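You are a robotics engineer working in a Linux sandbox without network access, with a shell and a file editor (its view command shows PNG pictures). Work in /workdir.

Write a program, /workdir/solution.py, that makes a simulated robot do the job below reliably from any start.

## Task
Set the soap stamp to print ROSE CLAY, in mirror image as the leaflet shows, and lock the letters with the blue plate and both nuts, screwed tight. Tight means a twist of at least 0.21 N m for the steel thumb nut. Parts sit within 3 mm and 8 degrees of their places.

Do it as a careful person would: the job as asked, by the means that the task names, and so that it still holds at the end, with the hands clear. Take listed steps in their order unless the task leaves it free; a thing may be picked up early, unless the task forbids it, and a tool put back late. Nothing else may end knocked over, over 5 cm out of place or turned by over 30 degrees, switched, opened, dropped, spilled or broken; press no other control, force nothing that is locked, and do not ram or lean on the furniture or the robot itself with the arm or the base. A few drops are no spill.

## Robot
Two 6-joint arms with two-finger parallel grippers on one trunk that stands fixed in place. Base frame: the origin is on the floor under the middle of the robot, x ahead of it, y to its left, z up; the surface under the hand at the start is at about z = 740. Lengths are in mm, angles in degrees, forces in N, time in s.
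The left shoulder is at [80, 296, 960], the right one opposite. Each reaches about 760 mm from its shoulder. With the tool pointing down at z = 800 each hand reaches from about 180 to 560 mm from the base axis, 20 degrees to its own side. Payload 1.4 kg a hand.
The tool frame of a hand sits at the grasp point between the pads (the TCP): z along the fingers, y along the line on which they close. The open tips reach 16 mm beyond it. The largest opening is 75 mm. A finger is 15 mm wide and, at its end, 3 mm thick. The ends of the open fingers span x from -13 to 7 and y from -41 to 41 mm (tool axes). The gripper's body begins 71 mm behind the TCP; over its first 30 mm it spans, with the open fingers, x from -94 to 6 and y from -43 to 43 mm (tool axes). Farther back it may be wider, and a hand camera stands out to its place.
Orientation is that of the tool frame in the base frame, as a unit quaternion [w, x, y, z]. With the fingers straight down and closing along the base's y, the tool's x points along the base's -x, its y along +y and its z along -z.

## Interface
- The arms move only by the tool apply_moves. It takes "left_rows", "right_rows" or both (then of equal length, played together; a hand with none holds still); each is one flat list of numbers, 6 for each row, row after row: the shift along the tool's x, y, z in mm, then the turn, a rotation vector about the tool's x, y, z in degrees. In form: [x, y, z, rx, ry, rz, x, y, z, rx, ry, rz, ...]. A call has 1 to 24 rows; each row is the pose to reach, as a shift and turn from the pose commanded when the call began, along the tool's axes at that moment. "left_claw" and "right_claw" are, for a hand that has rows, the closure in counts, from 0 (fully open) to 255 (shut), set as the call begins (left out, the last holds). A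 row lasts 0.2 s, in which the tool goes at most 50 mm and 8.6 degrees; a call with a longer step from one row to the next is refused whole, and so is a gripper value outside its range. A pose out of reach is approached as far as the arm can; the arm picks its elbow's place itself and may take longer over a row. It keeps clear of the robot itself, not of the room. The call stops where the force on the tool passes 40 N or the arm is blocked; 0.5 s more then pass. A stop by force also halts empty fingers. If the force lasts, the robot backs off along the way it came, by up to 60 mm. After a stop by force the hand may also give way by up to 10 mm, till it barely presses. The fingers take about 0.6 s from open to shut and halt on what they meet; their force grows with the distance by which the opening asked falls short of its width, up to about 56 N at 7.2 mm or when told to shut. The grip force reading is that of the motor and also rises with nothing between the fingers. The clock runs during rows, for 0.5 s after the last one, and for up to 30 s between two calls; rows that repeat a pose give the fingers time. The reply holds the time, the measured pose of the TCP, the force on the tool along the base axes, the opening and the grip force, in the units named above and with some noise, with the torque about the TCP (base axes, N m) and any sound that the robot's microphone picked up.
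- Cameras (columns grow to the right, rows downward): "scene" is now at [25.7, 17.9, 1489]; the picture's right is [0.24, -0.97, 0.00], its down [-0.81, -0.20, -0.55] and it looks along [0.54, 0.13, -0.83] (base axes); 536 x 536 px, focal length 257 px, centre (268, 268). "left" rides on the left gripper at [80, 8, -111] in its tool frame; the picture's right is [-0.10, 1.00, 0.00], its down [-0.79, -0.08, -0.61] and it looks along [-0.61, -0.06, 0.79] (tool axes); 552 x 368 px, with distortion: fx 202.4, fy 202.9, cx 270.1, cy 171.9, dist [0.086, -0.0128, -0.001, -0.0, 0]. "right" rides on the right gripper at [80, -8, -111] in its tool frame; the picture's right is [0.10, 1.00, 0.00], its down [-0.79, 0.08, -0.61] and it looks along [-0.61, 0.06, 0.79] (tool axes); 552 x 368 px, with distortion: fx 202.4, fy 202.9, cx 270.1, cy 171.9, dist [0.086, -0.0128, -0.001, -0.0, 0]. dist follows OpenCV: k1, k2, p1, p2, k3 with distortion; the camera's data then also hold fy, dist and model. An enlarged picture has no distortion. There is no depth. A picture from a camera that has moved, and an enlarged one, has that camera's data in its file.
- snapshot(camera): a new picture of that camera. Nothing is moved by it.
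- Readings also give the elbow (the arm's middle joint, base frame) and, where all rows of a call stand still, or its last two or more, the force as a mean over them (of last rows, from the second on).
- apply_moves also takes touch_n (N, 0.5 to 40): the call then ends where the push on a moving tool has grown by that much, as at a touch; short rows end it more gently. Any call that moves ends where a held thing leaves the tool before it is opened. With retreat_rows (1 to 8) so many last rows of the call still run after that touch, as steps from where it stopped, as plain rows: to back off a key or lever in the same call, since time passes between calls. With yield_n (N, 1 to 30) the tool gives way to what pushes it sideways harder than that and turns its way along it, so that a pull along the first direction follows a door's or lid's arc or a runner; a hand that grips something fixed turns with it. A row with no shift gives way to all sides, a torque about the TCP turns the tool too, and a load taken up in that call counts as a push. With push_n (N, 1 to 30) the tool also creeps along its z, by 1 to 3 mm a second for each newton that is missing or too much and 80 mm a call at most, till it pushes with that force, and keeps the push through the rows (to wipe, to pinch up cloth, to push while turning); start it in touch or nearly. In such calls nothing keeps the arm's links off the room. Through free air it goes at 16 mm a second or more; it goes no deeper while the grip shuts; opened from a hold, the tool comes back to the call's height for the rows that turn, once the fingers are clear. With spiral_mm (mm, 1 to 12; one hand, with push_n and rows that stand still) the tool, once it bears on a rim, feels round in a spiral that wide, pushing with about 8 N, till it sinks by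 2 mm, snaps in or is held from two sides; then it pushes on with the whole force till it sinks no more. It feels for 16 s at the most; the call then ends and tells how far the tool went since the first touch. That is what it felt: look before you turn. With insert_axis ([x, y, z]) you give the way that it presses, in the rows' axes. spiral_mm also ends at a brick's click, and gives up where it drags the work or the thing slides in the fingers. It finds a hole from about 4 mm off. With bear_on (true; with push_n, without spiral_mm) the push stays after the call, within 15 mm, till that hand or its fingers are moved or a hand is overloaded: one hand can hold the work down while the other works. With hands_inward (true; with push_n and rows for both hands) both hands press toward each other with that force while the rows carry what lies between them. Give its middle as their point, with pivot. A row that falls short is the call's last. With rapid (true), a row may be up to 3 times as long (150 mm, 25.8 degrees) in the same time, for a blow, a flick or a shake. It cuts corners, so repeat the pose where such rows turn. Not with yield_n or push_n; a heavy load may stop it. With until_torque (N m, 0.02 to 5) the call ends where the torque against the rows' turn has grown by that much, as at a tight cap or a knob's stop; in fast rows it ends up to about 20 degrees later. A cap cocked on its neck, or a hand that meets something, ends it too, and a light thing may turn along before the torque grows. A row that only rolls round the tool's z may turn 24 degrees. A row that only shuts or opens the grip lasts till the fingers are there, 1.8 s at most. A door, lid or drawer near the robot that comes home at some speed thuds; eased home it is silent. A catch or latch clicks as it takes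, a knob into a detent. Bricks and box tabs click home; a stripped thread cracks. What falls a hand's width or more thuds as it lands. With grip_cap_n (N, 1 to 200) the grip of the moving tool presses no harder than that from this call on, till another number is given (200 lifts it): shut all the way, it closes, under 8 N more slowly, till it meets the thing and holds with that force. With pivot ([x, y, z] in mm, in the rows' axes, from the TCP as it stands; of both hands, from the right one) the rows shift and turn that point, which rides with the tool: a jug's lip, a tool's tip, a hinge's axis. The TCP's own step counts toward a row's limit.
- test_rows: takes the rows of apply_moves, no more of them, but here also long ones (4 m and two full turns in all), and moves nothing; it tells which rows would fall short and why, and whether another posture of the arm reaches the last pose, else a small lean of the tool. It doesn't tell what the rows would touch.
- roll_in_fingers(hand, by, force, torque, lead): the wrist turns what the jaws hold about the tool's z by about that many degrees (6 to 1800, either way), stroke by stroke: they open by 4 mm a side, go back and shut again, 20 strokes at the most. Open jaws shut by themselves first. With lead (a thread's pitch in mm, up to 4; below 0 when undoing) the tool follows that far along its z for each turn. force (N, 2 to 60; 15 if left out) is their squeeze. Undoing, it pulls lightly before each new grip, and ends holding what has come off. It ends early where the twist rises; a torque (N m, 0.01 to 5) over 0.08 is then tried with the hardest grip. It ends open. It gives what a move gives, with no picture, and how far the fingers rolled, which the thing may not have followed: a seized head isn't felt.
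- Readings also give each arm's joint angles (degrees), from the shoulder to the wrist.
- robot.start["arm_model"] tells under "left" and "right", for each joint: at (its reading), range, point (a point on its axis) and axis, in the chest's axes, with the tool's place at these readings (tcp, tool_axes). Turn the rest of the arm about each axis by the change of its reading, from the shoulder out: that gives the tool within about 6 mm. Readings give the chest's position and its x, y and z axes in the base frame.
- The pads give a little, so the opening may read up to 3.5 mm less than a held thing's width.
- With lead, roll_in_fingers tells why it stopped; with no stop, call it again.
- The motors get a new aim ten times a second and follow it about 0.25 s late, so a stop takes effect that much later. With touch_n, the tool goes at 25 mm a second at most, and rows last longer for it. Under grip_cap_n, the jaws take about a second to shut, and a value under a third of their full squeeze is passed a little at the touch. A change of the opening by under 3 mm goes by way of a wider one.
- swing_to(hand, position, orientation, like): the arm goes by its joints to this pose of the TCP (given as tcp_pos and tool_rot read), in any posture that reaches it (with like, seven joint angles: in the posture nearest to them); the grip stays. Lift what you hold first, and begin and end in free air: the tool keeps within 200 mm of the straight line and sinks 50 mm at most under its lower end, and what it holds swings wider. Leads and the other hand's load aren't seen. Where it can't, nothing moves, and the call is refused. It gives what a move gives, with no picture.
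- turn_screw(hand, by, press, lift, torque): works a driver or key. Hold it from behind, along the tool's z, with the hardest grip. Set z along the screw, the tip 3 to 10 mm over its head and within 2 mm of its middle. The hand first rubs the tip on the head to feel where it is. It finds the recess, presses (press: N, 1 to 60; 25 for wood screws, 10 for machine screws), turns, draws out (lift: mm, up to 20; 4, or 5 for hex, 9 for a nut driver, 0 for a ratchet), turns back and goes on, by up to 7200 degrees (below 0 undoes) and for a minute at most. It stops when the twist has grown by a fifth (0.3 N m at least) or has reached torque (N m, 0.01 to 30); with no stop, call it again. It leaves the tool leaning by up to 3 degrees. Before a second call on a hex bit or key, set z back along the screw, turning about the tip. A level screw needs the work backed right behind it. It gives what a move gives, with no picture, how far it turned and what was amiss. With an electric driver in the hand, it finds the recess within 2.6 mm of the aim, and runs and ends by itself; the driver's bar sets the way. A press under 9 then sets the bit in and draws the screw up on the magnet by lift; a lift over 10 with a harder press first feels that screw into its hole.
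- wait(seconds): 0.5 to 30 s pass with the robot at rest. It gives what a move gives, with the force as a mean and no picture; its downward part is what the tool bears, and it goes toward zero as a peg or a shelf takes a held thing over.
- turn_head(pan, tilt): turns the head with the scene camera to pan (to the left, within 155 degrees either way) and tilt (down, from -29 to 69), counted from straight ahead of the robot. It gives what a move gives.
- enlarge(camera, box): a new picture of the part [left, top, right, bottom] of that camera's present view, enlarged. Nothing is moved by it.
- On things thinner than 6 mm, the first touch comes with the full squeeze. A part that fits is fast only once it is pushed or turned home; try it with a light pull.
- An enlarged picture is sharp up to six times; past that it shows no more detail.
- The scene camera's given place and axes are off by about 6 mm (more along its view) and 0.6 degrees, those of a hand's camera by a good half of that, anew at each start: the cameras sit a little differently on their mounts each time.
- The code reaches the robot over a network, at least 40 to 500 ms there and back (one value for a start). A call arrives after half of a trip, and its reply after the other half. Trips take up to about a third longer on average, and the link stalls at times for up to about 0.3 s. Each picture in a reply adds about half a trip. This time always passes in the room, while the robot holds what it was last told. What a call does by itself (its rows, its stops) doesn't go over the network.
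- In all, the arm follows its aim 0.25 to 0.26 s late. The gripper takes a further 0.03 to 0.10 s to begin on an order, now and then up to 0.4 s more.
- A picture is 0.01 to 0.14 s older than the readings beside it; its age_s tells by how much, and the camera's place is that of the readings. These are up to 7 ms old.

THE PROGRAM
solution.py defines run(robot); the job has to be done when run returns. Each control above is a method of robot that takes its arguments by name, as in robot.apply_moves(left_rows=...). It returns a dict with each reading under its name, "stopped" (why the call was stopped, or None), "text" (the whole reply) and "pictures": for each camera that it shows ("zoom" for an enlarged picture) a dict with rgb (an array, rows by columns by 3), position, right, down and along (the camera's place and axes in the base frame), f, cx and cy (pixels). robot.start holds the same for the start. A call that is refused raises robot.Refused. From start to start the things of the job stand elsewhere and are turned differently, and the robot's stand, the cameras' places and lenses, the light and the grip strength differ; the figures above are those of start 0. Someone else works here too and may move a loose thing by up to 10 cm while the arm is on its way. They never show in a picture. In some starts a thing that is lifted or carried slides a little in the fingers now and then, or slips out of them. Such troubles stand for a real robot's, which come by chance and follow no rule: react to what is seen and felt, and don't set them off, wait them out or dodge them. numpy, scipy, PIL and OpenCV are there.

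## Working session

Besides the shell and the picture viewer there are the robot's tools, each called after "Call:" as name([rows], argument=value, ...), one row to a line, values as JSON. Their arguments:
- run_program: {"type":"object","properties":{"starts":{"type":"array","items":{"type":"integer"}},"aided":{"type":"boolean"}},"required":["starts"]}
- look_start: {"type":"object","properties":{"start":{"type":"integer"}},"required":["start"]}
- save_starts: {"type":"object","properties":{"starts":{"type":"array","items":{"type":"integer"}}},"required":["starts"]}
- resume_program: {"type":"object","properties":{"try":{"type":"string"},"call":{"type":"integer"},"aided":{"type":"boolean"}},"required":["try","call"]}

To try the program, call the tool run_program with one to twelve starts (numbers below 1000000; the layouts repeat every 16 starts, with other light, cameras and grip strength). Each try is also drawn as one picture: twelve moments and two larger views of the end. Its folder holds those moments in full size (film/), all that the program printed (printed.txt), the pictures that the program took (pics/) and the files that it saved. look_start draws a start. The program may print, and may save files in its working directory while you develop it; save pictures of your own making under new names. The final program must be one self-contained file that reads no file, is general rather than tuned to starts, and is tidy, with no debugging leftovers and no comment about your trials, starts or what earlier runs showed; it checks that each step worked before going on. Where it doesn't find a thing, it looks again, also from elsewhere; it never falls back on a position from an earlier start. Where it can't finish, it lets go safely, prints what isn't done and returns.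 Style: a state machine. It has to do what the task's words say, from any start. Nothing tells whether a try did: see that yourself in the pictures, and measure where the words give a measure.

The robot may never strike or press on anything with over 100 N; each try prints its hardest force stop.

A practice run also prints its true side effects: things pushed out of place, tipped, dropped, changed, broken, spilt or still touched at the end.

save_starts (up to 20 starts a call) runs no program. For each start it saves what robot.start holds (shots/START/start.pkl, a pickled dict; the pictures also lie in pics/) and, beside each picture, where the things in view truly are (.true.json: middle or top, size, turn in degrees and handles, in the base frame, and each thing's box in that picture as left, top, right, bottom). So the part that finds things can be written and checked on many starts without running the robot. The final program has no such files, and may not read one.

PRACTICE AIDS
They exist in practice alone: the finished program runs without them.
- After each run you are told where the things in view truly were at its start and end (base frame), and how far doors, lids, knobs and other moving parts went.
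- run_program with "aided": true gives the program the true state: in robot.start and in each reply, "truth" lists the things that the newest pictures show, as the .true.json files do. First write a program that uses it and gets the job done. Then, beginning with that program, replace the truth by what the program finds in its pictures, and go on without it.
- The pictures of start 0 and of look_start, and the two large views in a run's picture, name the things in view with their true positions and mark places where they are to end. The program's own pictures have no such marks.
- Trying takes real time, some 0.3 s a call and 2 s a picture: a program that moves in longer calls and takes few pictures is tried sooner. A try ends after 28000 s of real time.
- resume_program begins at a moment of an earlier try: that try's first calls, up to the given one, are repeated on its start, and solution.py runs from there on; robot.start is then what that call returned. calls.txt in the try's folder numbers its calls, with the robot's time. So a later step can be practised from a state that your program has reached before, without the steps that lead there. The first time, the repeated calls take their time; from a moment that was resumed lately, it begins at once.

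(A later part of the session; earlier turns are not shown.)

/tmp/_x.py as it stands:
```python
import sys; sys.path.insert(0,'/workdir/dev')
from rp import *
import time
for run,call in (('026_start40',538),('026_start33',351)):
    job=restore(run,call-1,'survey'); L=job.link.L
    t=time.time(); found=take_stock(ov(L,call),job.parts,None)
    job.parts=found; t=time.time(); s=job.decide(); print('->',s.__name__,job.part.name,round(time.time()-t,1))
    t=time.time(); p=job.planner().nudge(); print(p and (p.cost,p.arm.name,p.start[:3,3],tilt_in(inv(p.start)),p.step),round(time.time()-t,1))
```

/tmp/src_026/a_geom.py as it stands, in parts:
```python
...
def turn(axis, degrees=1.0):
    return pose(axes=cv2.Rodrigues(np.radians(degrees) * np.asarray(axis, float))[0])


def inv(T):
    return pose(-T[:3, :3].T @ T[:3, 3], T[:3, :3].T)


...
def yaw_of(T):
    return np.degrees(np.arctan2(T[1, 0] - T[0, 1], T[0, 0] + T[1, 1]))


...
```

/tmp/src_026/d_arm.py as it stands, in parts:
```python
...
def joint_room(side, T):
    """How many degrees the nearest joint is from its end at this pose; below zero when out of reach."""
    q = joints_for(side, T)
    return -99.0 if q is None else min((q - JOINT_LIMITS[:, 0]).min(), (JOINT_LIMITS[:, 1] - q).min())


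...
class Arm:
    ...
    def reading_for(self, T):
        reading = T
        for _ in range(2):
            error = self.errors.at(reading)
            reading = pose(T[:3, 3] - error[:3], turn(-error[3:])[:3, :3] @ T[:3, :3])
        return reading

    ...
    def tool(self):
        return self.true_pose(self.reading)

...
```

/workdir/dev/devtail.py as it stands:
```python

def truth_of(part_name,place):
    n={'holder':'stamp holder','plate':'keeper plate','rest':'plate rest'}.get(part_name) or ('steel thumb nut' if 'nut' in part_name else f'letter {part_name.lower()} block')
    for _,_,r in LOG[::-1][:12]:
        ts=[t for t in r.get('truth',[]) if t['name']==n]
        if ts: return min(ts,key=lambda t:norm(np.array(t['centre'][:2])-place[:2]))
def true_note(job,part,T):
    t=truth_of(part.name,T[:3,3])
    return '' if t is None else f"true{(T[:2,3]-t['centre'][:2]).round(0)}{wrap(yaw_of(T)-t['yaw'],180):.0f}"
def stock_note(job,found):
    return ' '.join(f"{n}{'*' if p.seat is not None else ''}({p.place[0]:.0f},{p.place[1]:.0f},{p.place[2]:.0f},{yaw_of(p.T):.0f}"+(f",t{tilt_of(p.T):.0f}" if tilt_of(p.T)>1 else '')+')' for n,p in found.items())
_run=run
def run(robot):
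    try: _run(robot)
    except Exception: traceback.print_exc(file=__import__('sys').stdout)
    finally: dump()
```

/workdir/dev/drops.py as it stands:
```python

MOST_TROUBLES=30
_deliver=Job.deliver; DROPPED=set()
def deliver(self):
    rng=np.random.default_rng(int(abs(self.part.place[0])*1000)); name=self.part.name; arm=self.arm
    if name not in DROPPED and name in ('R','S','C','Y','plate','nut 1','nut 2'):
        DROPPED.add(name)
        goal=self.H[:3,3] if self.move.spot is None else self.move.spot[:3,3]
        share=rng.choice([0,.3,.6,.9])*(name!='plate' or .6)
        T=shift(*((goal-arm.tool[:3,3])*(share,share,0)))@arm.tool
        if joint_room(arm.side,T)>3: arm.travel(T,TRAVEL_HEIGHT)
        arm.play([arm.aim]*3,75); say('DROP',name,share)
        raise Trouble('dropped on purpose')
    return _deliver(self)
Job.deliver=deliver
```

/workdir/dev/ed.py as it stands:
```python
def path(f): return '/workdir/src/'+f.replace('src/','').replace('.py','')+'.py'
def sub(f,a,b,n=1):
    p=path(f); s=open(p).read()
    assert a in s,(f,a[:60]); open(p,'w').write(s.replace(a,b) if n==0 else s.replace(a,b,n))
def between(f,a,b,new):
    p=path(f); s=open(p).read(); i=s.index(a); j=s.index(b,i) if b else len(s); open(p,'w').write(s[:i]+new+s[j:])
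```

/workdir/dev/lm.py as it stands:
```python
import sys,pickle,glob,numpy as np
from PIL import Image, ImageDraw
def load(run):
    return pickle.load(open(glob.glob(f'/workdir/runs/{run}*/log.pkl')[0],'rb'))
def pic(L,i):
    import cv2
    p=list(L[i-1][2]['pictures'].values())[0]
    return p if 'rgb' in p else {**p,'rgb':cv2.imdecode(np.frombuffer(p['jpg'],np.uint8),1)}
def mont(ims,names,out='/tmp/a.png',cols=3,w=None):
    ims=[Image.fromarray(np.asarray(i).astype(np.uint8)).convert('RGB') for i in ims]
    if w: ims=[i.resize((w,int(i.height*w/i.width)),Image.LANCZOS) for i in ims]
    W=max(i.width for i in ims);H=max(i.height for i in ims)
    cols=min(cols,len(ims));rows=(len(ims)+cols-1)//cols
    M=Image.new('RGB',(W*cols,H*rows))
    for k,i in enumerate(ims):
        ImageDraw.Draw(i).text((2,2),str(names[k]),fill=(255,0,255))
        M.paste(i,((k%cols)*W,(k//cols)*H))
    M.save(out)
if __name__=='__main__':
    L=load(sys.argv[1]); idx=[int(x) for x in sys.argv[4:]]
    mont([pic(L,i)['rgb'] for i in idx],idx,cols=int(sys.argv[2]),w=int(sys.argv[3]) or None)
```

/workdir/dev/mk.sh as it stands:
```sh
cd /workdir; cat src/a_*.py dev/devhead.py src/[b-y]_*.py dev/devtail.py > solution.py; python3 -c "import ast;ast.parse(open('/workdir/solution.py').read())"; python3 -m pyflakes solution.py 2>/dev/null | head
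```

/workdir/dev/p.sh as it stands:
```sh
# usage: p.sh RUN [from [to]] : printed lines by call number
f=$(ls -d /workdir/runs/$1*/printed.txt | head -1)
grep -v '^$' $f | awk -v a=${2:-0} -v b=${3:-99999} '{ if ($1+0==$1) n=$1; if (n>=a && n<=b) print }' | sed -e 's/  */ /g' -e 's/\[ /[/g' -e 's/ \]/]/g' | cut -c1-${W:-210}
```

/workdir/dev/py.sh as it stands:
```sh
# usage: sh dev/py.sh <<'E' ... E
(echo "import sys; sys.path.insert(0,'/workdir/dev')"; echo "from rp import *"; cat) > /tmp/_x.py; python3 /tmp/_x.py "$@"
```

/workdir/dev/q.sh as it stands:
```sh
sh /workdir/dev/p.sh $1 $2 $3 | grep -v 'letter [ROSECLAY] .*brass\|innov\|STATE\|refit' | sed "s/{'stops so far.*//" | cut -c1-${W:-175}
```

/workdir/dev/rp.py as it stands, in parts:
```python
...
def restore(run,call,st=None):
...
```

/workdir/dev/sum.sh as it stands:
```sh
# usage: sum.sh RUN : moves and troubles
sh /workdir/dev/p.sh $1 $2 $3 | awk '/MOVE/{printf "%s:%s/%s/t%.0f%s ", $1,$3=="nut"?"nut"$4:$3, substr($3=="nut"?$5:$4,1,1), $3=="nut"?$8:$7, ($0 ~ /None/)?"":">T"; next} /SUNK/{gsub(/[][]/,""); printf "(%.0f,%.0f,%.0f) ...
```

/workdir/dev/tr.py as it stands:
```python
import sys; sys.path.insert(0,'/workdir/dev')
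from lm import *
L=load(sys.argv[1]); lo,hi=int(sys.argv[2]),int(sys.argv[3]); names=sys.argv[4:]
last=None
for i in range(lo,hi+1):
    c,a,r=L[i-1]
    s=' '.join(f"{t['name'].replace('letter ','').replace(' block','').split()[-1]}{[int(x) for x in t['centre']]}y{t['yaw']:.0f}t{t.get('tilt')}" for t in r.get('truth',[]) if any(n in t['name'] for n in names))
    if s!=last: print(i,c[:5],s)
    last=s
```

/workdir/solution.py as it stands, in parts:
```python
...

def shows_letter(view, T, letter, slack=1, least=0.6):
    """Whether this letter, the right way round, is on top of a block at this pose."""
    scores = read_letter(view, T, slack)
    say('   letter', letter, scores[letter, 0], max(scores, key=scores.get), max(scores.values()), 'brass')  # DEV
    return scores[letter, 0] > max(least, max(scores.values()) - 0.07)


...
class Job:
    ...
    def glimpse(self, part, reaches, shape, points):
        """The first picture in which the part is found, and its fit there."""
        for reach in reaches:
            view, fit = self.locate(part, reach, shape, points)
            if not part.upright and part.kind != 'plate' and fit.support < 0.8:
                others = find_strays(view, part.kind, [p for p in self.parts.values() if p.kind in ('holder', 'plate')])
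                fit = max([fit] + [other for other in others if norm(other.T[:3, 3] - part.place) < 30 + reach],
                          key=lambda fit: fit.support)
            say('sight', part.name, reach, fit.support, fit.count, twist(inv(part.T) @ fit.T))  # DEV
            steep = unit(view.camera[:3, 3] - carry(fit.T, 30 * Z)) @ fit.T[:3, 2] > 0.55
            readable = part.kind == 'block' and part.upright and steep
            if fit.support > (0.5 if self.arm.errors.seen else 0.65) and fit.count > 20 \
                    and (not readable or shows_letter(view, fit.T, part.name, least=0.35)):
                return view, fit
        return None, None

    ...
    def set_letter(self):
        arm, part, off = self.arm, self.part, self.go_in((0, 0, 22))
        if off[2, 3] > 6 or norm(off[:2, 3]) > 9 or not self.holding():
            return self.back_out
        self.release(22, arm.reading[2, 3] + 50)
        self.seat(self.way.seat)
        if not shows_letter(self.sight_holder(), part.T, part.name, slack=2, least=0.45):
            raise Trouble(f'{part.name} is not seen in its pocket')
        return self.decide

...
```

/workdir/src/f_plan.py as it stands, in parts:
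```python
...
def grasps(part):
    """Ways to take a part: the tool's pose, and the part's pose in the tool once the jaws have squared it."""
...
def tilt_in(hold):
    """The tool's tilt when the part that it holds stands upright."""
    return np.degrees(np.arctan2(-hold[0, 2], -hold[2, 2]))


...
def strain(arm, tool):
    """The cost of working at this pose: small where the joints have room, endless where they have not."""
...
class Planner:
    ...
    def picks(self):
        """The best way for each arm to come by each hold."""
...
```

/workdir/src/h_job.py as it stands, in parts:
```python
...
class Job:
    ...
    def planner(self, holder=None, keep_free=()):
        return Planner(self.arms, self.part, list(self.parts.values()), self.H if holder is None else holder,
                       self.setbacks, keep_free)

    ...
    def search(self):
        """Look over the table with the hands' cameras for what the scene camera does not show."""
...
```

Call:
resume_program(try="026_start40", call=55, aided=true)

```text
start 40: the program ran to its end; ended at 239 s after 121 calls; force stops 0; side effects: none; picture: runs/029_start40/film.png
truly, at the start (base frame, mm): stamp holder middle [449.0, -121.0, 759.0], turned 65.0 degrees; letter r block middle [697.0, 307.0, 755.0], turned -123.0 degrees; letter o block middle [439.0, 163.0, 755.0], turned 97.0 degrees; letter s block middle [472.0, 119.0, 755.0], turned -125.0 degrees; letter e block middle [607.0, 195.0, 755.0], turned -69.0 degrees; letter c block middle [537.0, 305.0, 755.0], turned 166.0 degrees; letter l block middle [348.0, 35.0, 755.0], turned 44.0 degrees; letter a block middle [550.0, 123.0, 755.0], turned 121.0 degrees; letter y block middle [596.0, 139.0, 755.0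], turned -145.0 degrees; keeper plate middle [581.0, -199.0, 759.0], turned -92.0 degrees; steel thumb nut middle [485.0, -343.0, 749.0], turned 54.0 degrees; steel thumb nut middle [562.0, -61.0, 749.0], turned -42.0 degrees; letter k block middle [468.0, 295.0, 755.0], turned -90.0 degrees; plate rest middle [581.0, -199.0, 748.0], turned -92.0 degrees; letter t block middle [598.0, 295.0, 755.0], turned -90.0 degrees
truly, at the end (base frame, mm): stamp holder middle [449.0, -121.0, 759.0], turned 65.0 degrees; letter r block middle [446.0, -87.0, 766.0], turned 65.0 degrees; letter o block middle [439.0, 163.0, 755.0], turned 97.0 degrees; letter s block middle [472.0, 119.0, 755.0], turned -125.0 degrees; letter e block middle [607.0, 195.0, 755.0], turned -69.0 degrees; letter c block middle [537.0, 305.0, 755.0], turned 166.0 degrees; letter l block middle [348.0, 35.0, 755.0], turned 44.0 degrees; letter a block middle [550.0, 123.0, 755.0], turned 121.0 degrees; letter y block middle [596.0, 139.0, 755.0], turned -145.0 degrees; keeper plate middle [587.0, -210.0, 759.0], turned -86.0 degrees; steel thumb nut middle [485.0, -343.0, 749.0], turned 54.0 degrees; steel thumb nut middle [562.0, -61.0, 749.0], turned -42.0 degrees; letter k block middle [468.0, 295.0, 755.0], turned -90.0 degrees; letter t block middle [598.0, 295.0, 755.0], turned -90.0 degrees
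```

Call:
resume_program(try="026_start33", call=32, aided=true)

```text
start 33: the program ran to its end; ended at 133 s after 72 calls; force stops 0; side effects: none; picture: runs/030_start33/film.png
truly, at the start (base frame, mm): stamp holder middle [361.0, 149.0, 759.0], turned 162.0 degrees; letter r block middle [667.0, 161.0, 755.0], turned -1.0 degrees; letter o block middle [571.0, 172.0, 755.0], turned 37.0 degrees; letter s block middle [533.0, 85.0, 755.0], turned -54.0 degrees; letter e block middle [547.0, 352.0, 755.0], turned -78.0 degrees; letter c block middle [491.0, 158.0, 755.0], turned -85.0 degrees; letter l block middle [618.0, 52.0, 755.0], turned -103.0 degrees; letter a block middle [491.0, 20.0, 755.0], turned -171.0 degrees; letter y block middle [591.0, 131.0, 755.0], turned -169.0 degrees; keeper plate middle [489.0, -146.0, 759.0], turned -113.0 degrees; steel thumb nut middle [626.0, 9.0, 749.0], turned -102.0 degrees; steel thumb nut middle [645.0, -84.0, 749.0], turned 116.0 degrees; plate rest middle [489.0, -146.0, 748.0], turned -113.0 degrees; letter k block middle [468.0, 345.0, 755.0], turned -90.0 degrees; letter t block middle [598.0, 345.0, 755.0], turned -90.0 degrees
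truly, at the end (base frame, mm): stamp holder middle [361.0, 149.0, 759.0], turned 162.0 degrees; letter r block middle [684.0, 88.0, 747.0], turned -60.0 degrees; letter o block middle [571.0, 172.0, 755.0], turned 37.0 degrees; letter s block middle [533.0, 85.0, 755.0], turned -54.0 degrees; letter e block middle [547.0, 352.0, 755.0], turned -78.0 degrees; letter c block middle [491.0, 158.0, 755.0], turned -85.0 degrees; letter l block middle [618.0, 52.0, 755.0], turned -103.0 degrees; letter a block middle [491.0, 20.0, 755.0], turned -171.0 degrees; letter y block middle [591.0, 131.0, 755.0], turned -169.0 degrees; keeper plate middle [489.0, -146.0, 759.0], turned -113.0 degrees; steel thumb nut middle [626.0, 9.0, 749.0], turned -102.0 degrees; steel thumb nut middle [645.0, -84.0, 749.0], turned 116.0 degrees; letter k block middle [468.0, 345.0, 755.0], turned -90.0 degrees; letter t block middle [598.0, 345.0, 755.0], turned -90.0 degrees
```

```bash
cd /workdir && for r in 029_start40 030_start33; do sh dev/sum.sh $r; sh dev/p.sh $r | grep NUDGE | cut -c1-140;  python3 dev/tr.py $r 1 50 'letter r block' | cut -c1-150| tr '\n' ';'; echo; done
```

```text
2:SURVEY 33:SURVEY 44:R/r/t-46>T 55:SURVEY 66:R/l/t30 (1,1,9) 83:R/l/t31>T 
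   !! set_down: R is not where it was
95:SURVEY 106:R/r/t20 (-2,-1,1) 
20 NUDGE R right 7.17 [561.28 -79.61 756.56] 40.0 [-38.47 -38.47 0.]
1 snaps r[543, -125, 749]y18t97;31 apply r[528, -142, 749]y43t97;49 apply r[525, -142, 848]y67t96;50 apply r[331, -107, 790]y-150t16;
2:SURVEY 20:R/l/t48>T 
   !! nudge: no way found to move R
27:SURVEY 38:R/l/t48>T 
   !! nudge: no way found to move R
41:SURVEY 
   !! nudge: no way found to move R
52:SURVEY 
   !! nudge: no way found to move R
62:SURVEY 
   !! nudge: no way found to move R

   !! not done: R, O, S, E, C, L, A, Y, plate, nut 1, nut 2

1 snaps r[684, 88, 747]y-60t90;
```

```bash
cd /workdir && W=200 sh dev/q.sh 030_start33 20 41 | grep -v 'plate\|SURVEY'; sh dev/py.sh <<'E'
job=restore('030_start33',26,'decide'); p=job.part; print(p.T)
pl=job.planner(); picks=pl.picks(); print([(round(m.cost,1),m.arm.name,round(tilt_in(inv(m.grasp.tool))),m.grasp.opening) for m in picks])
for g in grasps(p):
    if g.opening==52 and tilt_in(inv(g.tool))>39: print(round(tilt_in(inv(g.tool))), round(yaw_of(g.tool@turn(Y,180))), joint_room(1,job.arms[0].reading_for(g.tool)), strain(job.arms[0],g.tool))
E
W=200 sh dev/q.sh 029_start40 66 96 | grep -v 'plate\|SURVEY'
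```

```text
20 stray block [683.03 81.33 749.] [0.9 0.8 0.55 0.45] [0.9 0.8 0.35 -0.55]
20 MOVE R left 8.59 tilt 48.0 [366.35 7.01 746.85 -46.72 80.93 46.72]
21 69.5s l n13 {} [322.8 167.3 867.1] err [0.8 1.4 2.1] [-0.3 -0.2 0.2] F [0.2 0.3 2.2] op 75.2 
22 sight holder 45 0.98 236 [8.82 -3.69 -3.77 -0.21 -2.61 -0.]
24 sight holder 45 0.98 236 [8.87 -3.76 -3.71 -0.21 -2.62 0.01]
25 76.2s l n14 {'left_claw': 78} [678.1 84. 807.1] err [-0.1 -1.5 3.8] [-0.1 0.1 -0.1] F [-3.3 0.4 0.9] op 52.0 
26 sight R 15 0.92 80 [-2.26 -1.38 5.3 4.18 3.17 -3.97]
nudge: no way found to move R
27 79.9s l n7 {'left_claw': 44} [678. 84.4 854.4] err [0.1 -1.2 -3.4] [-0. 0.2 -0.2] F [0.3 -0.5 0.3] op 62.0 
28 84.3s l n18 {'left_claw': 0} [250.3 481.3 960.8] err [0.3 1.3 0.8] [0.2 -0.2 -0.] F [1.5 -0.7 -0.2] op 75.2 
38 stray block [683.04 81.34 749.] [0.9 0.77 0.58 0.49] [0.9 0.77 0.38 -0.51]
38 MOVE R left 8.72 tilt 48.0 [366.35 7.01 746.85 -46.72 80.93 46.72]
39 98.6s l n20 {'left_claw': 78} [676. 86.2 807.5] err [-1.8 0.7 3.7] [-0.1 -0.2 -0.1] F [-0.8 -0.3 1.3] op 52.0 
40 sight R 15 0.88 80 [-2.22 -1.42 5.24 4.54 3.42 -3.97]
nudge: no way found to move R
41 102.4s l n8 {'left_claw': 44} [675.5 85.1 853.6] err [-2. -0.5 -4.2] [-0. 0. -0.4] F [1.1 -0.8 -0.8] op 62.0 
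restored 26 decide
[[  0.    -0.83   0.56 682.13]
 [  0.01   0.56   0.83  73.31]
 [ -1.     0.     0.01 748.01]
 [  0.     0.     0.     1.  ]]
[]
40 -34 -99.0 inf
40 -22 -99.0 inf
40 -46 -99.0 inf
48 -34 19.179473165989613 0.5696501201592326
48 -22 23.594848018827356 0.07681916366614208
48 -46 5.285725321884229 9.980724036419412
40 146 -99.0 inf
40 158 -99.0 inf
40 134 -99.0 inf
48 146 -99.0 inf
48 158 -99.0 inf
48 134 -99.0 inf
66 MOVE R left 1.58 tilt 30.0 None
67 158.0s l n20 {} [419.9 -71.1 867.6] err [-1.7 -0.6 2.6] [-0.1 -0.2 -0.3] F [-0.9 1. 0.3] op 74.6 
68 sight holder 45 0.9 240 [-26.38 -6.49 7.81 -1.34 1.26 -0.7]
70 sight holder 45 0.9 240 [-26.42 -6.42 7.85 -1.32 1.25 -0.7]
71 164.0s l n15 {'left_claw': 133} [328.1 -85.6 808.5] err [-0.7 -0.2 1.2] [-0.2 0.2 -0.1] F [0.4 -0.8 0.3] op 35.6 
72 sight R 15 0.87 74 [4.25 2.57 -0.52 -0.81 -0.84 -0.92]
73 166.1s l n6 {} [329.5 -86.7 774.2] err [0.4 0.1 2.3] [-0.2 -0.3 0.2] F [-0.3 2.1 0.3] op 35.6 
74 168.6s l n8 {'grip_cap_n': 200, 'left_claw': 255} [329.2 -84.5 843.3] err [-0.1 2.9 -5.4] [0.5 0.2 0.2] F [-0.5 1.9 -0.7] op 12.9 
75 172.1s l n14 {} [368.8 -53.5 852.9] err [-1.4 0.3 -3.7] [0.6 0.2 -0.] F [-2. 1.8 -3.3] op 12.9 
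76 175.5s l n14 {} [453.6 -58.6 829.1] err [-1.6 0.7 1.1] [0.6 -0.1 0.4] F [0.3 -0.1 0.8] op 12.9 
77 held R 0.86 30 [-0.84 0.18 1.32 -0.26 -0.43 -0.05] open 12.9
78 sight holder 12 0.9 219 [-2.04 -0.51 -1.17 0.29 0.6 0.15]
79 178.0s l n6 {} [456.8 -59.2 804.] err [-0.9 0.7 0.6] [0.7 0.1 0.2] F [0.2 -0.4 0.4] op 12.9 
80 sight holder 8 0.67 181 [-0.29 0.13 0.04 -0.24 0.09 0.07]
80 hover est-plan [0.6 -0.7 -0.5] true-est [2.3 -0.5 0.5] tilt 16/16
81 183.0s l n20 {} [452. -64.3 792.7] err [9.5 -12.4 37.4] [-3.6 -2.3 0.1] F [-7.5 6.4 8.6] op 12.9 
81 SUNK [1.43 1.09 8.84 0.39 -0.33 0.33]
82 184.0s l n2 {} [452.5 -63.6 795.4] err [0.5 0.7 2.7] [0. 0.2 0.1] F [3.1 -2.7 0.6] op 12.9 
83 185.6s l n5 {} [452.3 -63.7 830.3] err [0.1 0.8 -0.1] [-0.1 0.1 0.1] F [-5.1 4.2 -0.9] op 12.9 
83 MOVE R left 2.67 tilt 30.62 [311.54 -24. 740. 0. 0. 60.]
84 188.5s l n10 {} [314.9 -18.6 813.4] err [0.3 0.8 0.6] [0.1 -0.1 0.1] F [0.7 -0.6 0.8] op 12.9 
85 held R 0.85 30 [0.15 -0.03 0.11 0. 0.16 -0.03] open 12.9
86 190.8s l n7 {} [314.2 -19.8 774.8] err [0.1 0.6 0.7] [0.1 -0. 0.1] F [-0.8 0.1 1.4] op 12.9 
87 192.2s l n4 {} [314.9 -19.7 771.3] err [0.8 0.7 6.2] [0.1 0. 0.3] F [1.2 -1. 5.6] op 12.9 
87 TOUCH [0.83 0.45 1.12 -0.06 0.1 -0.27]
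88 193.2s l n2 {} [314.7 -19.8 771.9] err [-0.2 -0.1 0.6] [-0.1 0.1 -0.1] F [0.6 -1.6 0.3] op 12.9 
89 195.4s l n7 {'left_claw': 136} [314.7 -19.3 807.1] err [-0.4 0.7 -3.1] [0.1 0.3 -0.1] F [0. -0.8 -0.3] op 35.0 
90 sight R 15 0.9 59 [0.02 -0.3 -0.39 -0.17 0.61 -0.46]
91 sight R 40 0.92 59 [0.13 -0.44 -0.31 -0.43 0.46 -0.02]
93 sight R 15 0.91 59 [0.11 -0.3 -0.41 -0.23 0.61 -0.4]
94 sight R 40 0.92 59 [0.13 -0.39 -0.4 -0.38 0.42 -0.18]
set_down: R is not where it was
95 200.6s l n8 {'left_claw': 102} [315.1 -20. 844.1] err [-0.2 0.2 -3.2] [0.2 -0. -0.2] F [-0.1 -0.2 -0.5] op 44.9 
96 205.1s l n19 {'left_claw': 0} [251.3 480. 959.] err [1.3 -0.1 -1.] [0. -0.1 -0.2] F [0.3 -0.2 -0.8] op 74.9 
```

```bash
cd /workdir && sh dev/p.sh 029_start40 90 94 | grep letter; grep -h ' letter ' runs/02[2-9]*/printed.txt | awk '{ if ($4<0.6 || $4< $7-0.05) print }' | cut -c1-50 | tr '\n' ';' | cut -c1-1500;  python3 dev/lm.py 029_start40 2 600 90 80
```

```text
90 letter R 0.4 ('L', 2) 0.48 brass
91 letter R 0.4 ('L', 2) 0.5 brass
93 letter R 0.4 ('L', 2) 0.49 brass
94 letter R 0.4 ('L', 2) 0.5 brass
16    letter R 0.05 ('E', 3) 0.53 brass;16    letter O 0.06 ('E', 3) 0.53 brass;16    letter S 0.12 ('E', 3) 0.52 brass;16    letter E 0.02 ('E', 3) 0.52 brass;16    letter C -0.02 ('E', 3) 0.54 brass;16    letter L 0.49 ('E', 3) 0.51 brass;16    letter A 0.24 ('E', 3) 0.51 brass;16    letter Y -0.02 ('E', 3) 0.53 brass;38    letter R -0.0 ('E', 3) 0.5 brass;38    letter O 0.13 ('E', 3) 0.51 brass;38    letter S 0.12 ('E', 3) 0.52 brass;38    letter E 0.0 ('E', 3) 0.53 brass;38    letter C 0.1 ('E', 3) 0.5 brass;38    letter L 0.32 ('E', 3) 0.49 brass;38    letter A 0.24 ('E', 3) 0.5 brass;38    letter Y 0.01 ('E', 3) 0.48 brass;61    letter R -0.03 ('L', 3) 0.57 brass;61    letter O 0.12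 ('L', 3) 0.57 brass;61    letter S 0.09 ('L', 3) 0.57 brass;61    letter E 0.04 ('L', 3) 0.56 brass;61    letter C 0.1 ('E', 3) 0.57 brass;61    letter L 0.33 ('E', 3) 0.53 brass;61    letter A 0.22 ('E', 3) 0.52 brass;61    letter Y 0.03 ('E', 3) 0.52 brass;16    letter R -0.02 ('T', 2) 0.76 brass;16    letter O 0.19 ('T', 2) 0.76 brass;16    letter S 0.31 ('T', 2) 0.77 brass;16    letter E 0.05 ('L', 3) 0.62 brass;16    letter C 0.16 ('T', 2) 0.69 brass;16    letter L 0.24 ('T', 2) 0.67 brass;16    letter A 0.56 ('T', 2) 0.68 brass;16    letter Y 0.15 ('L', 3) 0.59 brass;38    letter R -0.05 ('L', 3) 0.79 brass;38    letter O 0.1 ('L', 3) 0.8 brass;38    letter S 0.23 ('L', 3) 0.79 brass;38    letter E -0.12 ('L', 3) 0.77 brass;38    letter C 0.03 ('L', 3) 0.83 brass;38    letter L 0.19 ('
```

View /tmp/a.png

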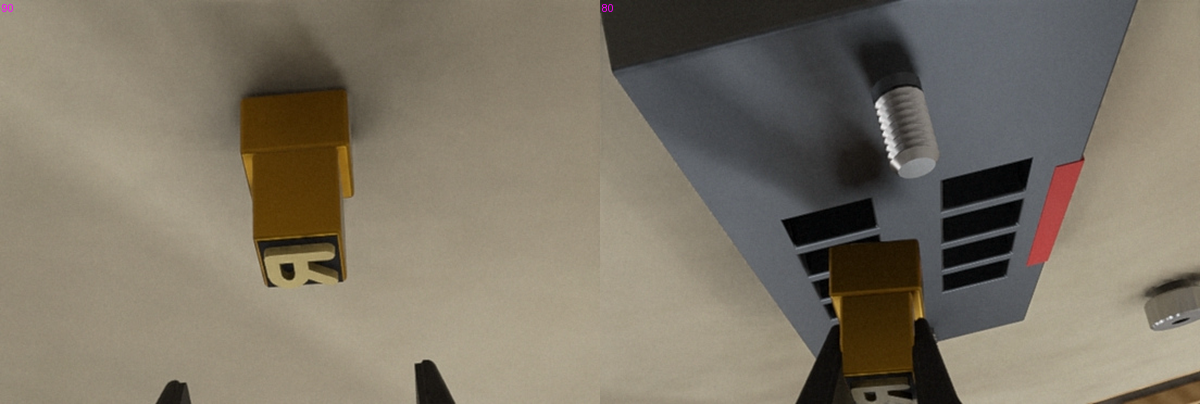

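```bash
cd /workdir && python3 - <<'E'
import glob,re
for f in sorted(glob.glob('runs/02[2-9]*/printed.txt')+glob.glob('runs/03*/printed.txt')):
    ls=[l for l in open(f) if l.strip()]
    for i,l in enumerate(ls):
        m=re.match(r'(\d+) +letter (\w) (\S+) (\(.*\)) (\S+)',l)
        if m and not re.search('letter|plate|SURVEY|stray|stud',ls[i+1]+(ls[i-1] if 'sight' not in ls[i-1] else '')):
            own,best=float(m[3]),float(m[5])
            if own<0.62 or own<best-0.03: print(f[5:16],m[1],m[2],own,m[4],best,ls[i-1].split()[1:5])
E
```

```text
022_start10 112 S -0.12 ('L', 0) 0.63 ['sight', 'S', '40', '0.53']
023_start18 143 E 0.6 ('E', 0) 0.6 ['sight', 'E', '15', '0.88']
023_start19 71 O 0.56 ('O', 0) 0.56 ['sight', 'O', '15', '0.86']
023_start22 22 R 0.59 ('R', 0) 0.59 ['sight', 'R', '15', '0.89']
023_start22 33 R 0.61 ('R', 0) 0.61 ['sight', 'R', '15', '0.91']
023_start23 130 L 0.53 ('T', 2) 0.62 ['sight', 'L', '15', '0.94']
023_start23 131 L 0.55 ('T', 2) 0.61 ['sight', 'L', '40', '0.96']
023_start24 55 O 0.52 ('O', 1) 0.56 ['sight', 'O', '15', '0.87']
023_start24 95 E 0.55 ('L', 0) 0.56 ['sight', 'E', '15', '0.95']
023_start24 189 Y 0.54 ('Y', 0) 0.54 ['sight', 'Y', '15', '0.84']
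023_start27 172 A 0.56 ('A', 0) 0.56 ['sight', 'A', '15', '0.97']
026_start39 259 L 0.58 ('T', 2) 0.63 ['sight', 'L', '15', '0.89']
026_start40 79 O 0.53 ('O', 1) 0.55 ['sight', 'O', '15', '0.9']
026_start40 218 E 0.55 ('L', 0) 0.56 ['sight', 'E', '15', '0.95']
026_start46 49 R 0.5 ('R', 0) 0.5 ['sight', 'R', '15', '0.86']
029_start40 72 R 0.6 ('R', 0) 0.6 ['sight', 'R', '15', '0.87']
029_start40 90 R 0.4 ('L', 2) 0.48 ['sight', 'R', '15', '0.9']
029_start40 91 R 0.4 ('L', 2) 0.5 ['sight', 'R', '40', '0.92']
029_start40 93 R 0.4 ('L', 2) 0.49 ['sight', 'R', '15', '0.91']
029_start40 94 R 0.4 ('L', 2) 0.5 ['sight', 'R', '40', '0.92']
```

```bash
cd /workdir && python3 - <<'E'
import sys; sys.path.insert(0,'dev')
from ed import *
sub('e_find',"def shows_letter(view, T, letter, slack=1, least=0.6):","def shows_letter(view, T, letter, slack, least, margin):")
sub('e_find',"max(least, max(scores.values()) - 0.07)","max(least, max(scores.values()) - margin)")
sub('h_job',"shows_letter(view, fit.T, part.name, least=0.35)","shows_letter(view, fit.T, part.name, slack=1, least=0.3, margin=0.17)")
sub('h_job',"slack=2, least=0.45)","slack=2, least=0.45, margin=0.07)")
E
sh dev/mk.sh; cat dev/drops.py >> solution.py
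```

```text
(no output)
```

Call:
run_program(starts=[45,47,48,49,50,51,52,58], aided=true)

```text
start 45: the program ran to its end; ended at 874 s after 705 calls; force stops 0; side effects: none; picture: runs/031_start45/film.png
truly, at the start (base frame, mm): stamp holder middle [322.0, -101.0, 759.0], turned 172.0 degrees; letter r block middle [445.0, 101.0, 755.0], turned 21.0 degrees; letter o block middle [645.0, 74.0, 755.0], turned 29.0 degrees; letter s block middle [467.0, 64.0, 755.0], turned 108.0 degrees; letter e block middle [606.0, 276.0, 755.0], turned 150.0 degrees; letter c block middle [492.0, 118.0, 755.0], turned -103.0 degrees; letter l block middle [537.0, 247.0, 755.0], turned 65.0 degrees; letter a block middle [562.0, 377.0, 755.0], turned -145.0 degrees; letter y block middle [711.0, 352.0, 755.0], turned 60.0 degrees; keeper plate middle [573.0, 10.0, 759.0], turned -82.0 degrees; steel thumb nut middle [416.0, 45.0, 749.0], turned -140.0 degrees; steel thumb nut middle [467.0, 209.0, 749.0], turned 11.0 degrees; letter k block middle [468.0, 345.0, 755.0], turned -90.0 degrees; plate rest middle [573.0, 10.0, 748.0], turned -82.0 degrees; letter t block middle [598.0, 345.0, 755.0], turned -90.0 degrees
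truly, at the end (base frame, mm): stamp holder middle [322.0, -101.0, 759.0], turned 172.0 degrees; letter r block middle [292.0, -113.0, 766.0], turned 172.0 degrees; letter o block middle [311.0, -116.0, 766.0], turned -9.0 degrees; letter s block middle [329.0, -119.0, 766.0], turned 172.0 degrees; letter e block middle [348.0, -122.0, 766.0], turned 171.0 degrees; letter c block middle [296.0, -79.0, 766.0], turned 172.0 degrees; letter l block middle [315.0, -82.0, 766.0], turned 173.0 degrees; letter a block middle [334.0, -85.0, 766.0], turned 172.0 degrees; letter y block middle [353.0, -88.0, 766.0], turned 172.0 degrees; keeper plate middle [388.0, 55.0, 753.0], turned -85.0 degrees; steel thumb nut middle [414.0, 39.0, 749.0], turned -157.0 degrees; steel thumb nut middle [463.0, 215.0, 749.0], turned 11.0 degrees; letter k block middle [468.0, 345.0, 755.0], turned -90.0 degrees; letter t block middle [598.0, 345.0, 755.0], turned -90.0 degrees

start 47: the program ran to its end; ended at 1168 s after 795 calls; force stops 0; side effects: none; picture: runs/031_start47/film.png
truly, at the start (base frame, mm): stamp holder middle [544.0, 126.0, 759.0], turned -137.0 degrees; letter r block middle [678.0, 206.0, 755.0], turned -44.0 degrees; letter o block middle [577.0, 254.0, 755.0], turned 29.0 degrees; letter s block middle [692.0, 115.0, 755.0], turned -27.0 degrees; letter e block middle [425.0, 371.0, 755.0], turned 116.0 degrees; letter c block middle [701.0, 469.0, 755.0], turned -67.0 degrees; letter l block middle [444.0, 316.0, 755.0], turned -84.0 degrees; letter a block middle [423.0, 205.0, 755.0], turned -117.0 degrees; letter y block middle [404.0, 471.0, 755.0], turned 80.0 degrees; keeper plate middle [598.0, -98.0, 759.0], turned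 -110.0 degrees; steel thumb nut middle [340.0, -43.0, 749.0], turned 87.0 degrees; steel thumb nut middle [400.0, 24.0, 749.0], turned 157.0 degrees; letter k block middle [468.0, 395.0, 755.0], turned -90.0 degrees; plate rest middle [598.0, -98.0, 748.0], turned -110.0 degrees; letter t block middle [598.0, 395.0, 755.0], turned -90.0 degrees
truly, at the end (base frame, mm): stamp holder middle [390.0, 133.0, 759.0], turned -179.0 degrees; letter r block middle [362.0, 115.0, 766.0], turned -179.0 degrees; letter e block middle [419.0, 116.0, 766.0], turned -179.0 degrees; letter c block middle [361.0, 149.0, 766.0], turned -179.0 degrees; letter a block middle [399.0, 150.0, 766.0], turned -179.0 degrees; letter y block middle [418.0, 150.0, 766.0], turned -179.0 degrees; keeper plate middle [391.0, 133.0, 766.0], turned 1.0 degrees; steel thumb nut middle [318.0, 132.0, 778.0], turned 129.0 degrees; steel thumb nut middle [389.0, 129.0, 786.0], turned 169.0 degrees; letter k block middle [468.0, 395.0, 755.0], turned -90.0 degrees; letter t block middle [598.0, 395.0, 755.0], turned -90.0 degrees

start 48: the program ran to its end; ended at 2462 s after 1388 calls; force stops 0; side effects: stamp nut on the floor; picture: runs/031_start48/film.png
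truly, at the start (base frame, mm): stamp holder middle [565.0, 152.0, 759.0], turned 90.0 degrees; letter r block middle [550.0, 373.0, 755.0], turned -109.0 degrees; letter o block middle [680.0, 208.0, 755.0], turned 131.0 degrees; letter s block middle [631.0, 174.0, 755.0], turned 50.0 degrees; letter e block middle [510.0, 340.0, 755.0], turned -8.0 degrees; letter c block middle [556.0, 308.0, 755.0], turned 47.0 degrees; letter l block middle [383.0, 390.0, 755.0], turned -76.0 degrees; letter a block middle [409.0, 178.0, 755.0], turned 66.0 degrees; letter y block middle [665.0, 18.0, 755.0], turned -50.0 degrees; keeper plate middle [517.0, -99.0, 759.0], turned -124.0 degrees; steel thumb nut middle [420.0, 128.0, 749.0], turned -55.0 degrees; steel thumb nut middle [450.0, 45.0, 749.0], turned -165.0 degrees; letter k block middle [468.0, 395.0, 755.0], turned -90.0 degrees; plate rest middle [517.0, -99.0, 748.0], turned -124.0 degrees; letter t block middle [598.0, 395.0, 755.0], turned -90.0 degrees
truly, at the end (base frame, mm): stamp holder middle [442.0, 244.0, 759.0], turned 127.0 degrees; letter r block middle [411.0, 256.0, 766.0], turned 127.0 degrees; letter o block middle [423.0, 241.0, 766.0], turned 127.0 degrees; letter s block middle [434.0, 226.0, 766.0], turned -53.0 degrees; letter e block middle [446.0, 211.0, 766.0], turned 127.0 degrees; letter c block middle [438.0, 277.0, 766.0], turned 127.0 degrees; letter l block middle [450.0, 262.0, 766.0], turned 127.0 degrees; letter a block middle [461.0, 247.0, 766.0], turned 127.0 degrees; letter y block middle [473.0, 231.0, 766.0], turned 127.0 degrees; keeper plate middle [442.0, 243.0, 766.0], turned 127.0 degrees; steel thumb nut middle [892.0, 984.0, 15.0], turned -172.0 degrees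; steel thumb nut middle [399.0, 301.0, 778.0], turned -89.0 degrees; letter k block middle [468.0, 395.0, 755.0], turned -90.0 degrees; letter t block middle [598.0, 395.0, 755.0], turned -90.0 degrees

start 49: the program ran to its end; ended at 1151 s after 722 calls; force stops 1, the hardest at 40 N; side effects: none; picture: runs/031_start49/film.png
truly, at the start (base frame, mm): stamp holder middle [361.0, 149.0, 759.0], turned 162.0 degrees; letter r block middle [667.0, 161.0, 755.0], turned -1.0 degrees; letter o block middle [571.0, 172.0, 755.0], turned 37.0 degrees; letter s block middle [533.0, 85.0, 755.0], turned -54.0 degrees; letter c block middle [491.0, 158.0, 755.0], turned -85.0 degrees; letter l block middle [618.0, 52.0, 755.0], turned -103.0 degrees; letter a block middle [491.0, 20.0, 755.0], turned -171.0 degrees; letter y block middle [591.0, 131.0, 755.0], turned -169.0 degrees; keeper plate middle [489.0, -146.0, 759.0], turned -113.0 degrees; steel thumb nut middle [626.0, 9.0, 749.0], turned -102.0 degrees; steel thumb nut middle [645.0, -84.0, 749.0], turned 116.0 degrees; letter k block middle [468.0, 345.0, 755.0], turned -90.0 degrees; letter t block middle [598.0, 345.0, 755.0], turned -90.0 degrees; plate rest middle [489.0, -146.0, 748.0], turned -113.0 degrees
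truly, at the end (base frame, mm): stamp holder middle [360.0, 149.0, 759.0], turned 162.0 degrees; letter r block middle [328.0, 142.0, 766.0], turned 162.0 degrees; letter o block middle [346.0, 136.0, 766.0], turned -18.0 degrees; letter s block middle [364.0, 130.0, 766.0], turned -18.0 degrees; letter e block middle [382.0, 124.0, 766.0], turned 162.0 degrees; letter c block middle [339.0, 174.0, 766.0], turned 162.0 degrees; letter l block middle [356.0, 168.0, 766.0], turned 162.0 degrees; letter a block middle [374.0, 162.0, 766.0], turned 162.0 degrees; letter y block middle [393.0, 156.0, 766.0], turned 162.0 degrees; keeper plate middle [361.0, 149.0, 766.0], turned 162.0 degrees; steel thumb nut middle [429.0, 127.0, 778.0], turned -51.0 degrees; steel thumb nut middle [292.0, 171.0, 778.0], turned 156.0 degrees; letter k block middle [468.0, 345.0, 755.0], turned -90.0 degrees; letter t block middle [598.0, 345.0, 755.0], turned -90.0 degrees

start 50: the program ran to its end; ended at 1162 s after 585 calls; force stops 1, the hardest at 40 N; side effects: none; picture: runs/031_start50/film.png
truly, at the start (base frame, mm): stamp holder middle [526.0, 64.0, 759.0], turned -93.0 degrees; letter r block middle [500.0, -113.0, 755.0], turned -176.0 degrees; letter o block middle [610.0, 44.0, 755.0], turned -92.0 degrees; letter s block middle [426.0, -123.0, 755.0], turned 165.0 degrees; letter e block middle [437.0, -74.0, 755.0], turned 57.0 degrees; letter c block middle [508.0, 219.0, 755.0], turned 13.0 degrees; letter l block middle [407.0, 39.0, 755.0], turned 172.0 degrees; letter a block middle [559.0, 338.0, 755.0], turned 99.0 degrees; letter y block middle [727.0, 289.0, 755.0], turned -134.0 degrees; keeper plate middle [581.0, -211.0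, 759.0], turned -105.0 degrees; steel thumb nut middle [621.0, -29.0, 749.0], turned -97.0 degrees; steel thumb nut middle [471.0, -316.0, 749.0], turned -90.0 degrees; letter k block middle [468.0, 295.0, 755.0], turned -90.0 degrees; plate rest middle [581.0, -211.0, 748.0], turned -105.0 degrees; letter t block middle [598.0, 295.0, 755.0], turned -90.0 degrees
truly, at the end (base frame, mm): stamp holder middle [428.0, 121.0, 759.0], turned -50.0 degrees; letter r block middle [459.0, 110.0, 766.0], turned -50.0 degrees; letter o block middle [447.0, 124.0, 766.0], turned 130.0 degrees; letter s block middle [434.0, 139.0, 766.0], turned 130.0 degrees; letter e block middle [422.0, 153.0, 766.0], turned -50.0 degrees; letter c block middle [433.0, 88.0, 766.0], turned -50.0 degrees; letter l block middle [420.0, 103.0, 766.0], turned -50.0 degrees; letter a block middle [408.0, 117.0, 766.0], turned -50.0 degrees; letter y block middle [396.0, 131.0, 766.0], turned -50.0 degrees; keeper plate middle [427.0, 121.0, 766.0], turned -50.0 degrees; steel thumb nut middle [474.0, 65.0, 778.0], turned -50.0 degrees; steel thumb nut middle [381.0, 176.0, 778.0], turned -38.0 degrees; letter k block middle [468.0, 295.0, 755.0], turned -90.0 degrees; letter t block middle [598.0, 295.0, 755.0], turned -90.0 degrees

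start 51: the program ran to its end; ended at 1234 s after 790 calls; force stops 0; side effects: stamp t tipped; stamp t was pushed out of place; picture: runs/031_start51/film.png
truly, at the start (base frame, mm): stamp holder middle [543.0, 150.0, 759.0], turned -90.0 degrees; letter r block middle [466.0, 125.0, 755.0], turned -125.0 degrees; letter o block middle [615.0, 119.0, 755.0], turned -65.0 degrees; letter s block middle [423.0, 96.0, 755.0], turned -116.0 degrees; letter e block middle [657.0, 13.0, 755.0], turned -168.0 degrees; letter c block middle [633.0, 244.0, 755.0], turned 59.0 degrees; letter l block middle [399.0, 254.0, 755.0], turned -115.0 degrees; letter a block middle [476.0, 304.0, 755.0], turned 122.0 degrees; letter y block middle [539.0, 25.0, 755.0], turned 170.0 degrees; keeper plate middle [459.0, -72.0, 759.0], turned -82.0 degrees; steel thumb nut middle [418.0, 177.0, 749.0], turned -19.0 degrees; steel thumb nut middle [686.0, 108.0, 749.0], turned 127.0 degrees; letter k block middle [468.0, 395.0, 755.0], turned -90.0 degrees; plate rest middle [459.0, -72.0, 748.0], turned -82.0 degrees; letter t block middle [598.0, 395.0, 755.0], turned -90.0 degrees
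truly, at the end (base frame, mm): stamp holder middle [483.0, 253.0, 759.0], turned -67.0 degrees; letter r block middle [510.0, 233.0, 766.0], turned -67.0 degrees; letter o block middle [502.0, 251.0, 766.0], turned -67.0 degrees; letter s block middle [496.0, 268.0, 766.0], turned -68.0 degrees; letter c block middle [478.0, 220.0, 766.0], turned -67.0 degrees; letter l block middle [471.0, 237.0, 766.0], turned -67.0 degrees; letter a block middle [464.0, 255.0, 766.0], turned -67.0 degrees; letter y block middle [456.0, 272.0, 766.0], turned -67.0 degrees; keeper plate middle [483.0, 253.0, 766.0], turned -68.0 degrees; steel thumb nut middle [590.0, 363.0, 755.0], turned 86.0 degrees; steel thumb nut middle [456.0, 320.0, 778.0], turned -153.0 degrees; letter k block middle [468.0, 395.0, 755.0], turned -90.0 degrees; letter t block middle [602.0, 411.0, 747.0], turned 76.0 degrees

start 52: the program ran to its end; ended at 1403 s after 903 calls; force stops 1, the hardest at 42 N; side effects: none; picture: runs/031_start52/film.png
truly, at the start (base frame, mm): stamp holder middle [609.0, 48.0, 759.0], turned 173.0 degrees; letter r block middle [348.0, 292.0, 755.0], turned 11.0 degrees; letter o block middle [386.0, 223.0, 755.0], turned 2.0 degrees; letter s block middle [608.0, 126.0, 755.0], turned -8.0 degrees; letter e block middle [522.0, 457.0, 755.0], turned -36.0 degrees; letter c block middle [518.0, 376.0, 755.0], turned -13.0 degrees; letter l block middle [548.0, 147.0, 755.0], turned -33.0 degrees; letter a block middle [480.0, 109.0, 755.0], turned -168.0 degrees; letter y block middle [588.0, -72.0, 755.0], turned -170.0 degrees; keeper plate middle [488.0, -161.0, 759.0], turned -119.0 degrees; steel thumb nut middle [468.0, 17.0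, 749.0], turned -13.0 degrees; steel thumb nut middle [444.0, 167.0, 749.0], turned 138.0 degrees; letter k block middle [468.0, 345.0, 755.0], turned -90.0 degrees; plate rest middle [488.0, -161.0, 748.0], turned -119.0 degrees; letter t block middle [598.0, 345.0, 755.0], turned -90.0 degrees
truly, at the end (base frame, mm): stamp holder middle [422.0, 87.0, 759.0], turned 170.0 degrees; letter r block middle [391.0, 75.0, 766.0], turned 170.0 degrees; letter o block middle [410.0, 72.0, 766.0], turned -10.0 degrees; letter s block middle [428.0, 69.0, 766.0], turned 170.0 degrees; letter e block middle [447.0, 65.0, 766.0], turned 170.0 degrees; letter c block middle [397.0, 109.0, 766.0], turned 170.0 degrees; letter l block middle [416.0, 106.0, 766.0], turned 170.0 degrees; letter a block middle [434.0, 102.0, 766.0], turned 169.0 degrees; letter y block middle [453.0, 99.0, 766.0], turned 170.0 degrees; keeper plate middle [423.0, 87.0, 766.0], turned 170.0 degrees; steel thumb nut middle [310.0, 268.0, 749.0], turned -106.0 degrees; steel thumb nut middle [300.0, 2.0, 749.0], turned 137.0 degrees; letter k block middle [468.0, 345.0, 755.0], turned -90.0 degrees; letter t block middle [598.0, 345.0, 755.0], turned -90.0 degrees

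start 58: the program ran to its end; ended at 606 s after 424 calls; force stops 0; side effects: none; picture: runs/031_start58/film.png
truly, at the start (base frame, mm): stamp holder middle [529.0, 83.0, 759.0], turned 140.0 degrees; letter r block middle [503.0, 332.0, 755.0], turned 131.0 degrees; letter s block middle [676.0, 65.0, 755.0], turned 112.0 degrees; letter e block middle [475.0, 264.0, 755.0], turned -83.0 degrees; letter c block middle [431.0, 318.0, 755.0], turned 149.0 degrees; letter l block middle [348.0, 121.0, 755.0], turned 81.0 degrees; letter a block middle [589.0, 381.0, 755.0], turned 133.0 degrees; letter y block middle [575.0, 220.0, 755.0], turned -136.0 degrees; keeper plate middle [627.0, -114.0, 759.0], turned -94.0 degrees; steel thumb nut middle [332.0, -103.0, 749.0], turned 43.0 degrees; steel thumb nut middle [477.0, -155.0, 749.0], turned 154.0 degrees; letter k block middle [468.0, 345.0, 755.0], turned -90.0 degrees; plate rest middle [627.0, -114.0, 748.0], turned -94.0 degrees; letter t block middle [598.0, 345.0, 755.0], turned -90.0 degrees
truly, at the end (base frame, mm): stamp holder middle [463.0, 142.0, 759.0], turned 145.0 degrees; letter o block middle [445.0, 134.0, 766.0], turned 145.0 degrees; letter s block middle [461.0, 123.0, 766.0], turned 145.0 degrees; letter e block middle [477.0, 112.0, 766.0], turned 145.0 degrees; letter c block middle [450.0, 173.0, 766.0], turned 145.0 degrees; letter l block middle [466.0, 162.0, 766.0], turned 145.0 degrees; letter a block middle [481.0, 151.0, 766.0], turned 144.0 degrees; letter y block middle [437.0, 161.0, 778.0], turned 11.0 degrees; keeper plate middle [627.0, -114.0, 759.0], turned -94.0 degrees; steel thumb nut middle [332.0, -103.0, 749.0], turned 43.0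 degrees; steel thumb nut middle [477.0, -155.0, 749.0], turned 154.0 degrees; letter k block middle [468.0, 345.0, 755.0], turned -90.0 degrees; letter t block middle [598.0, 345.0, 755.0], turned -90.0 degrees
```

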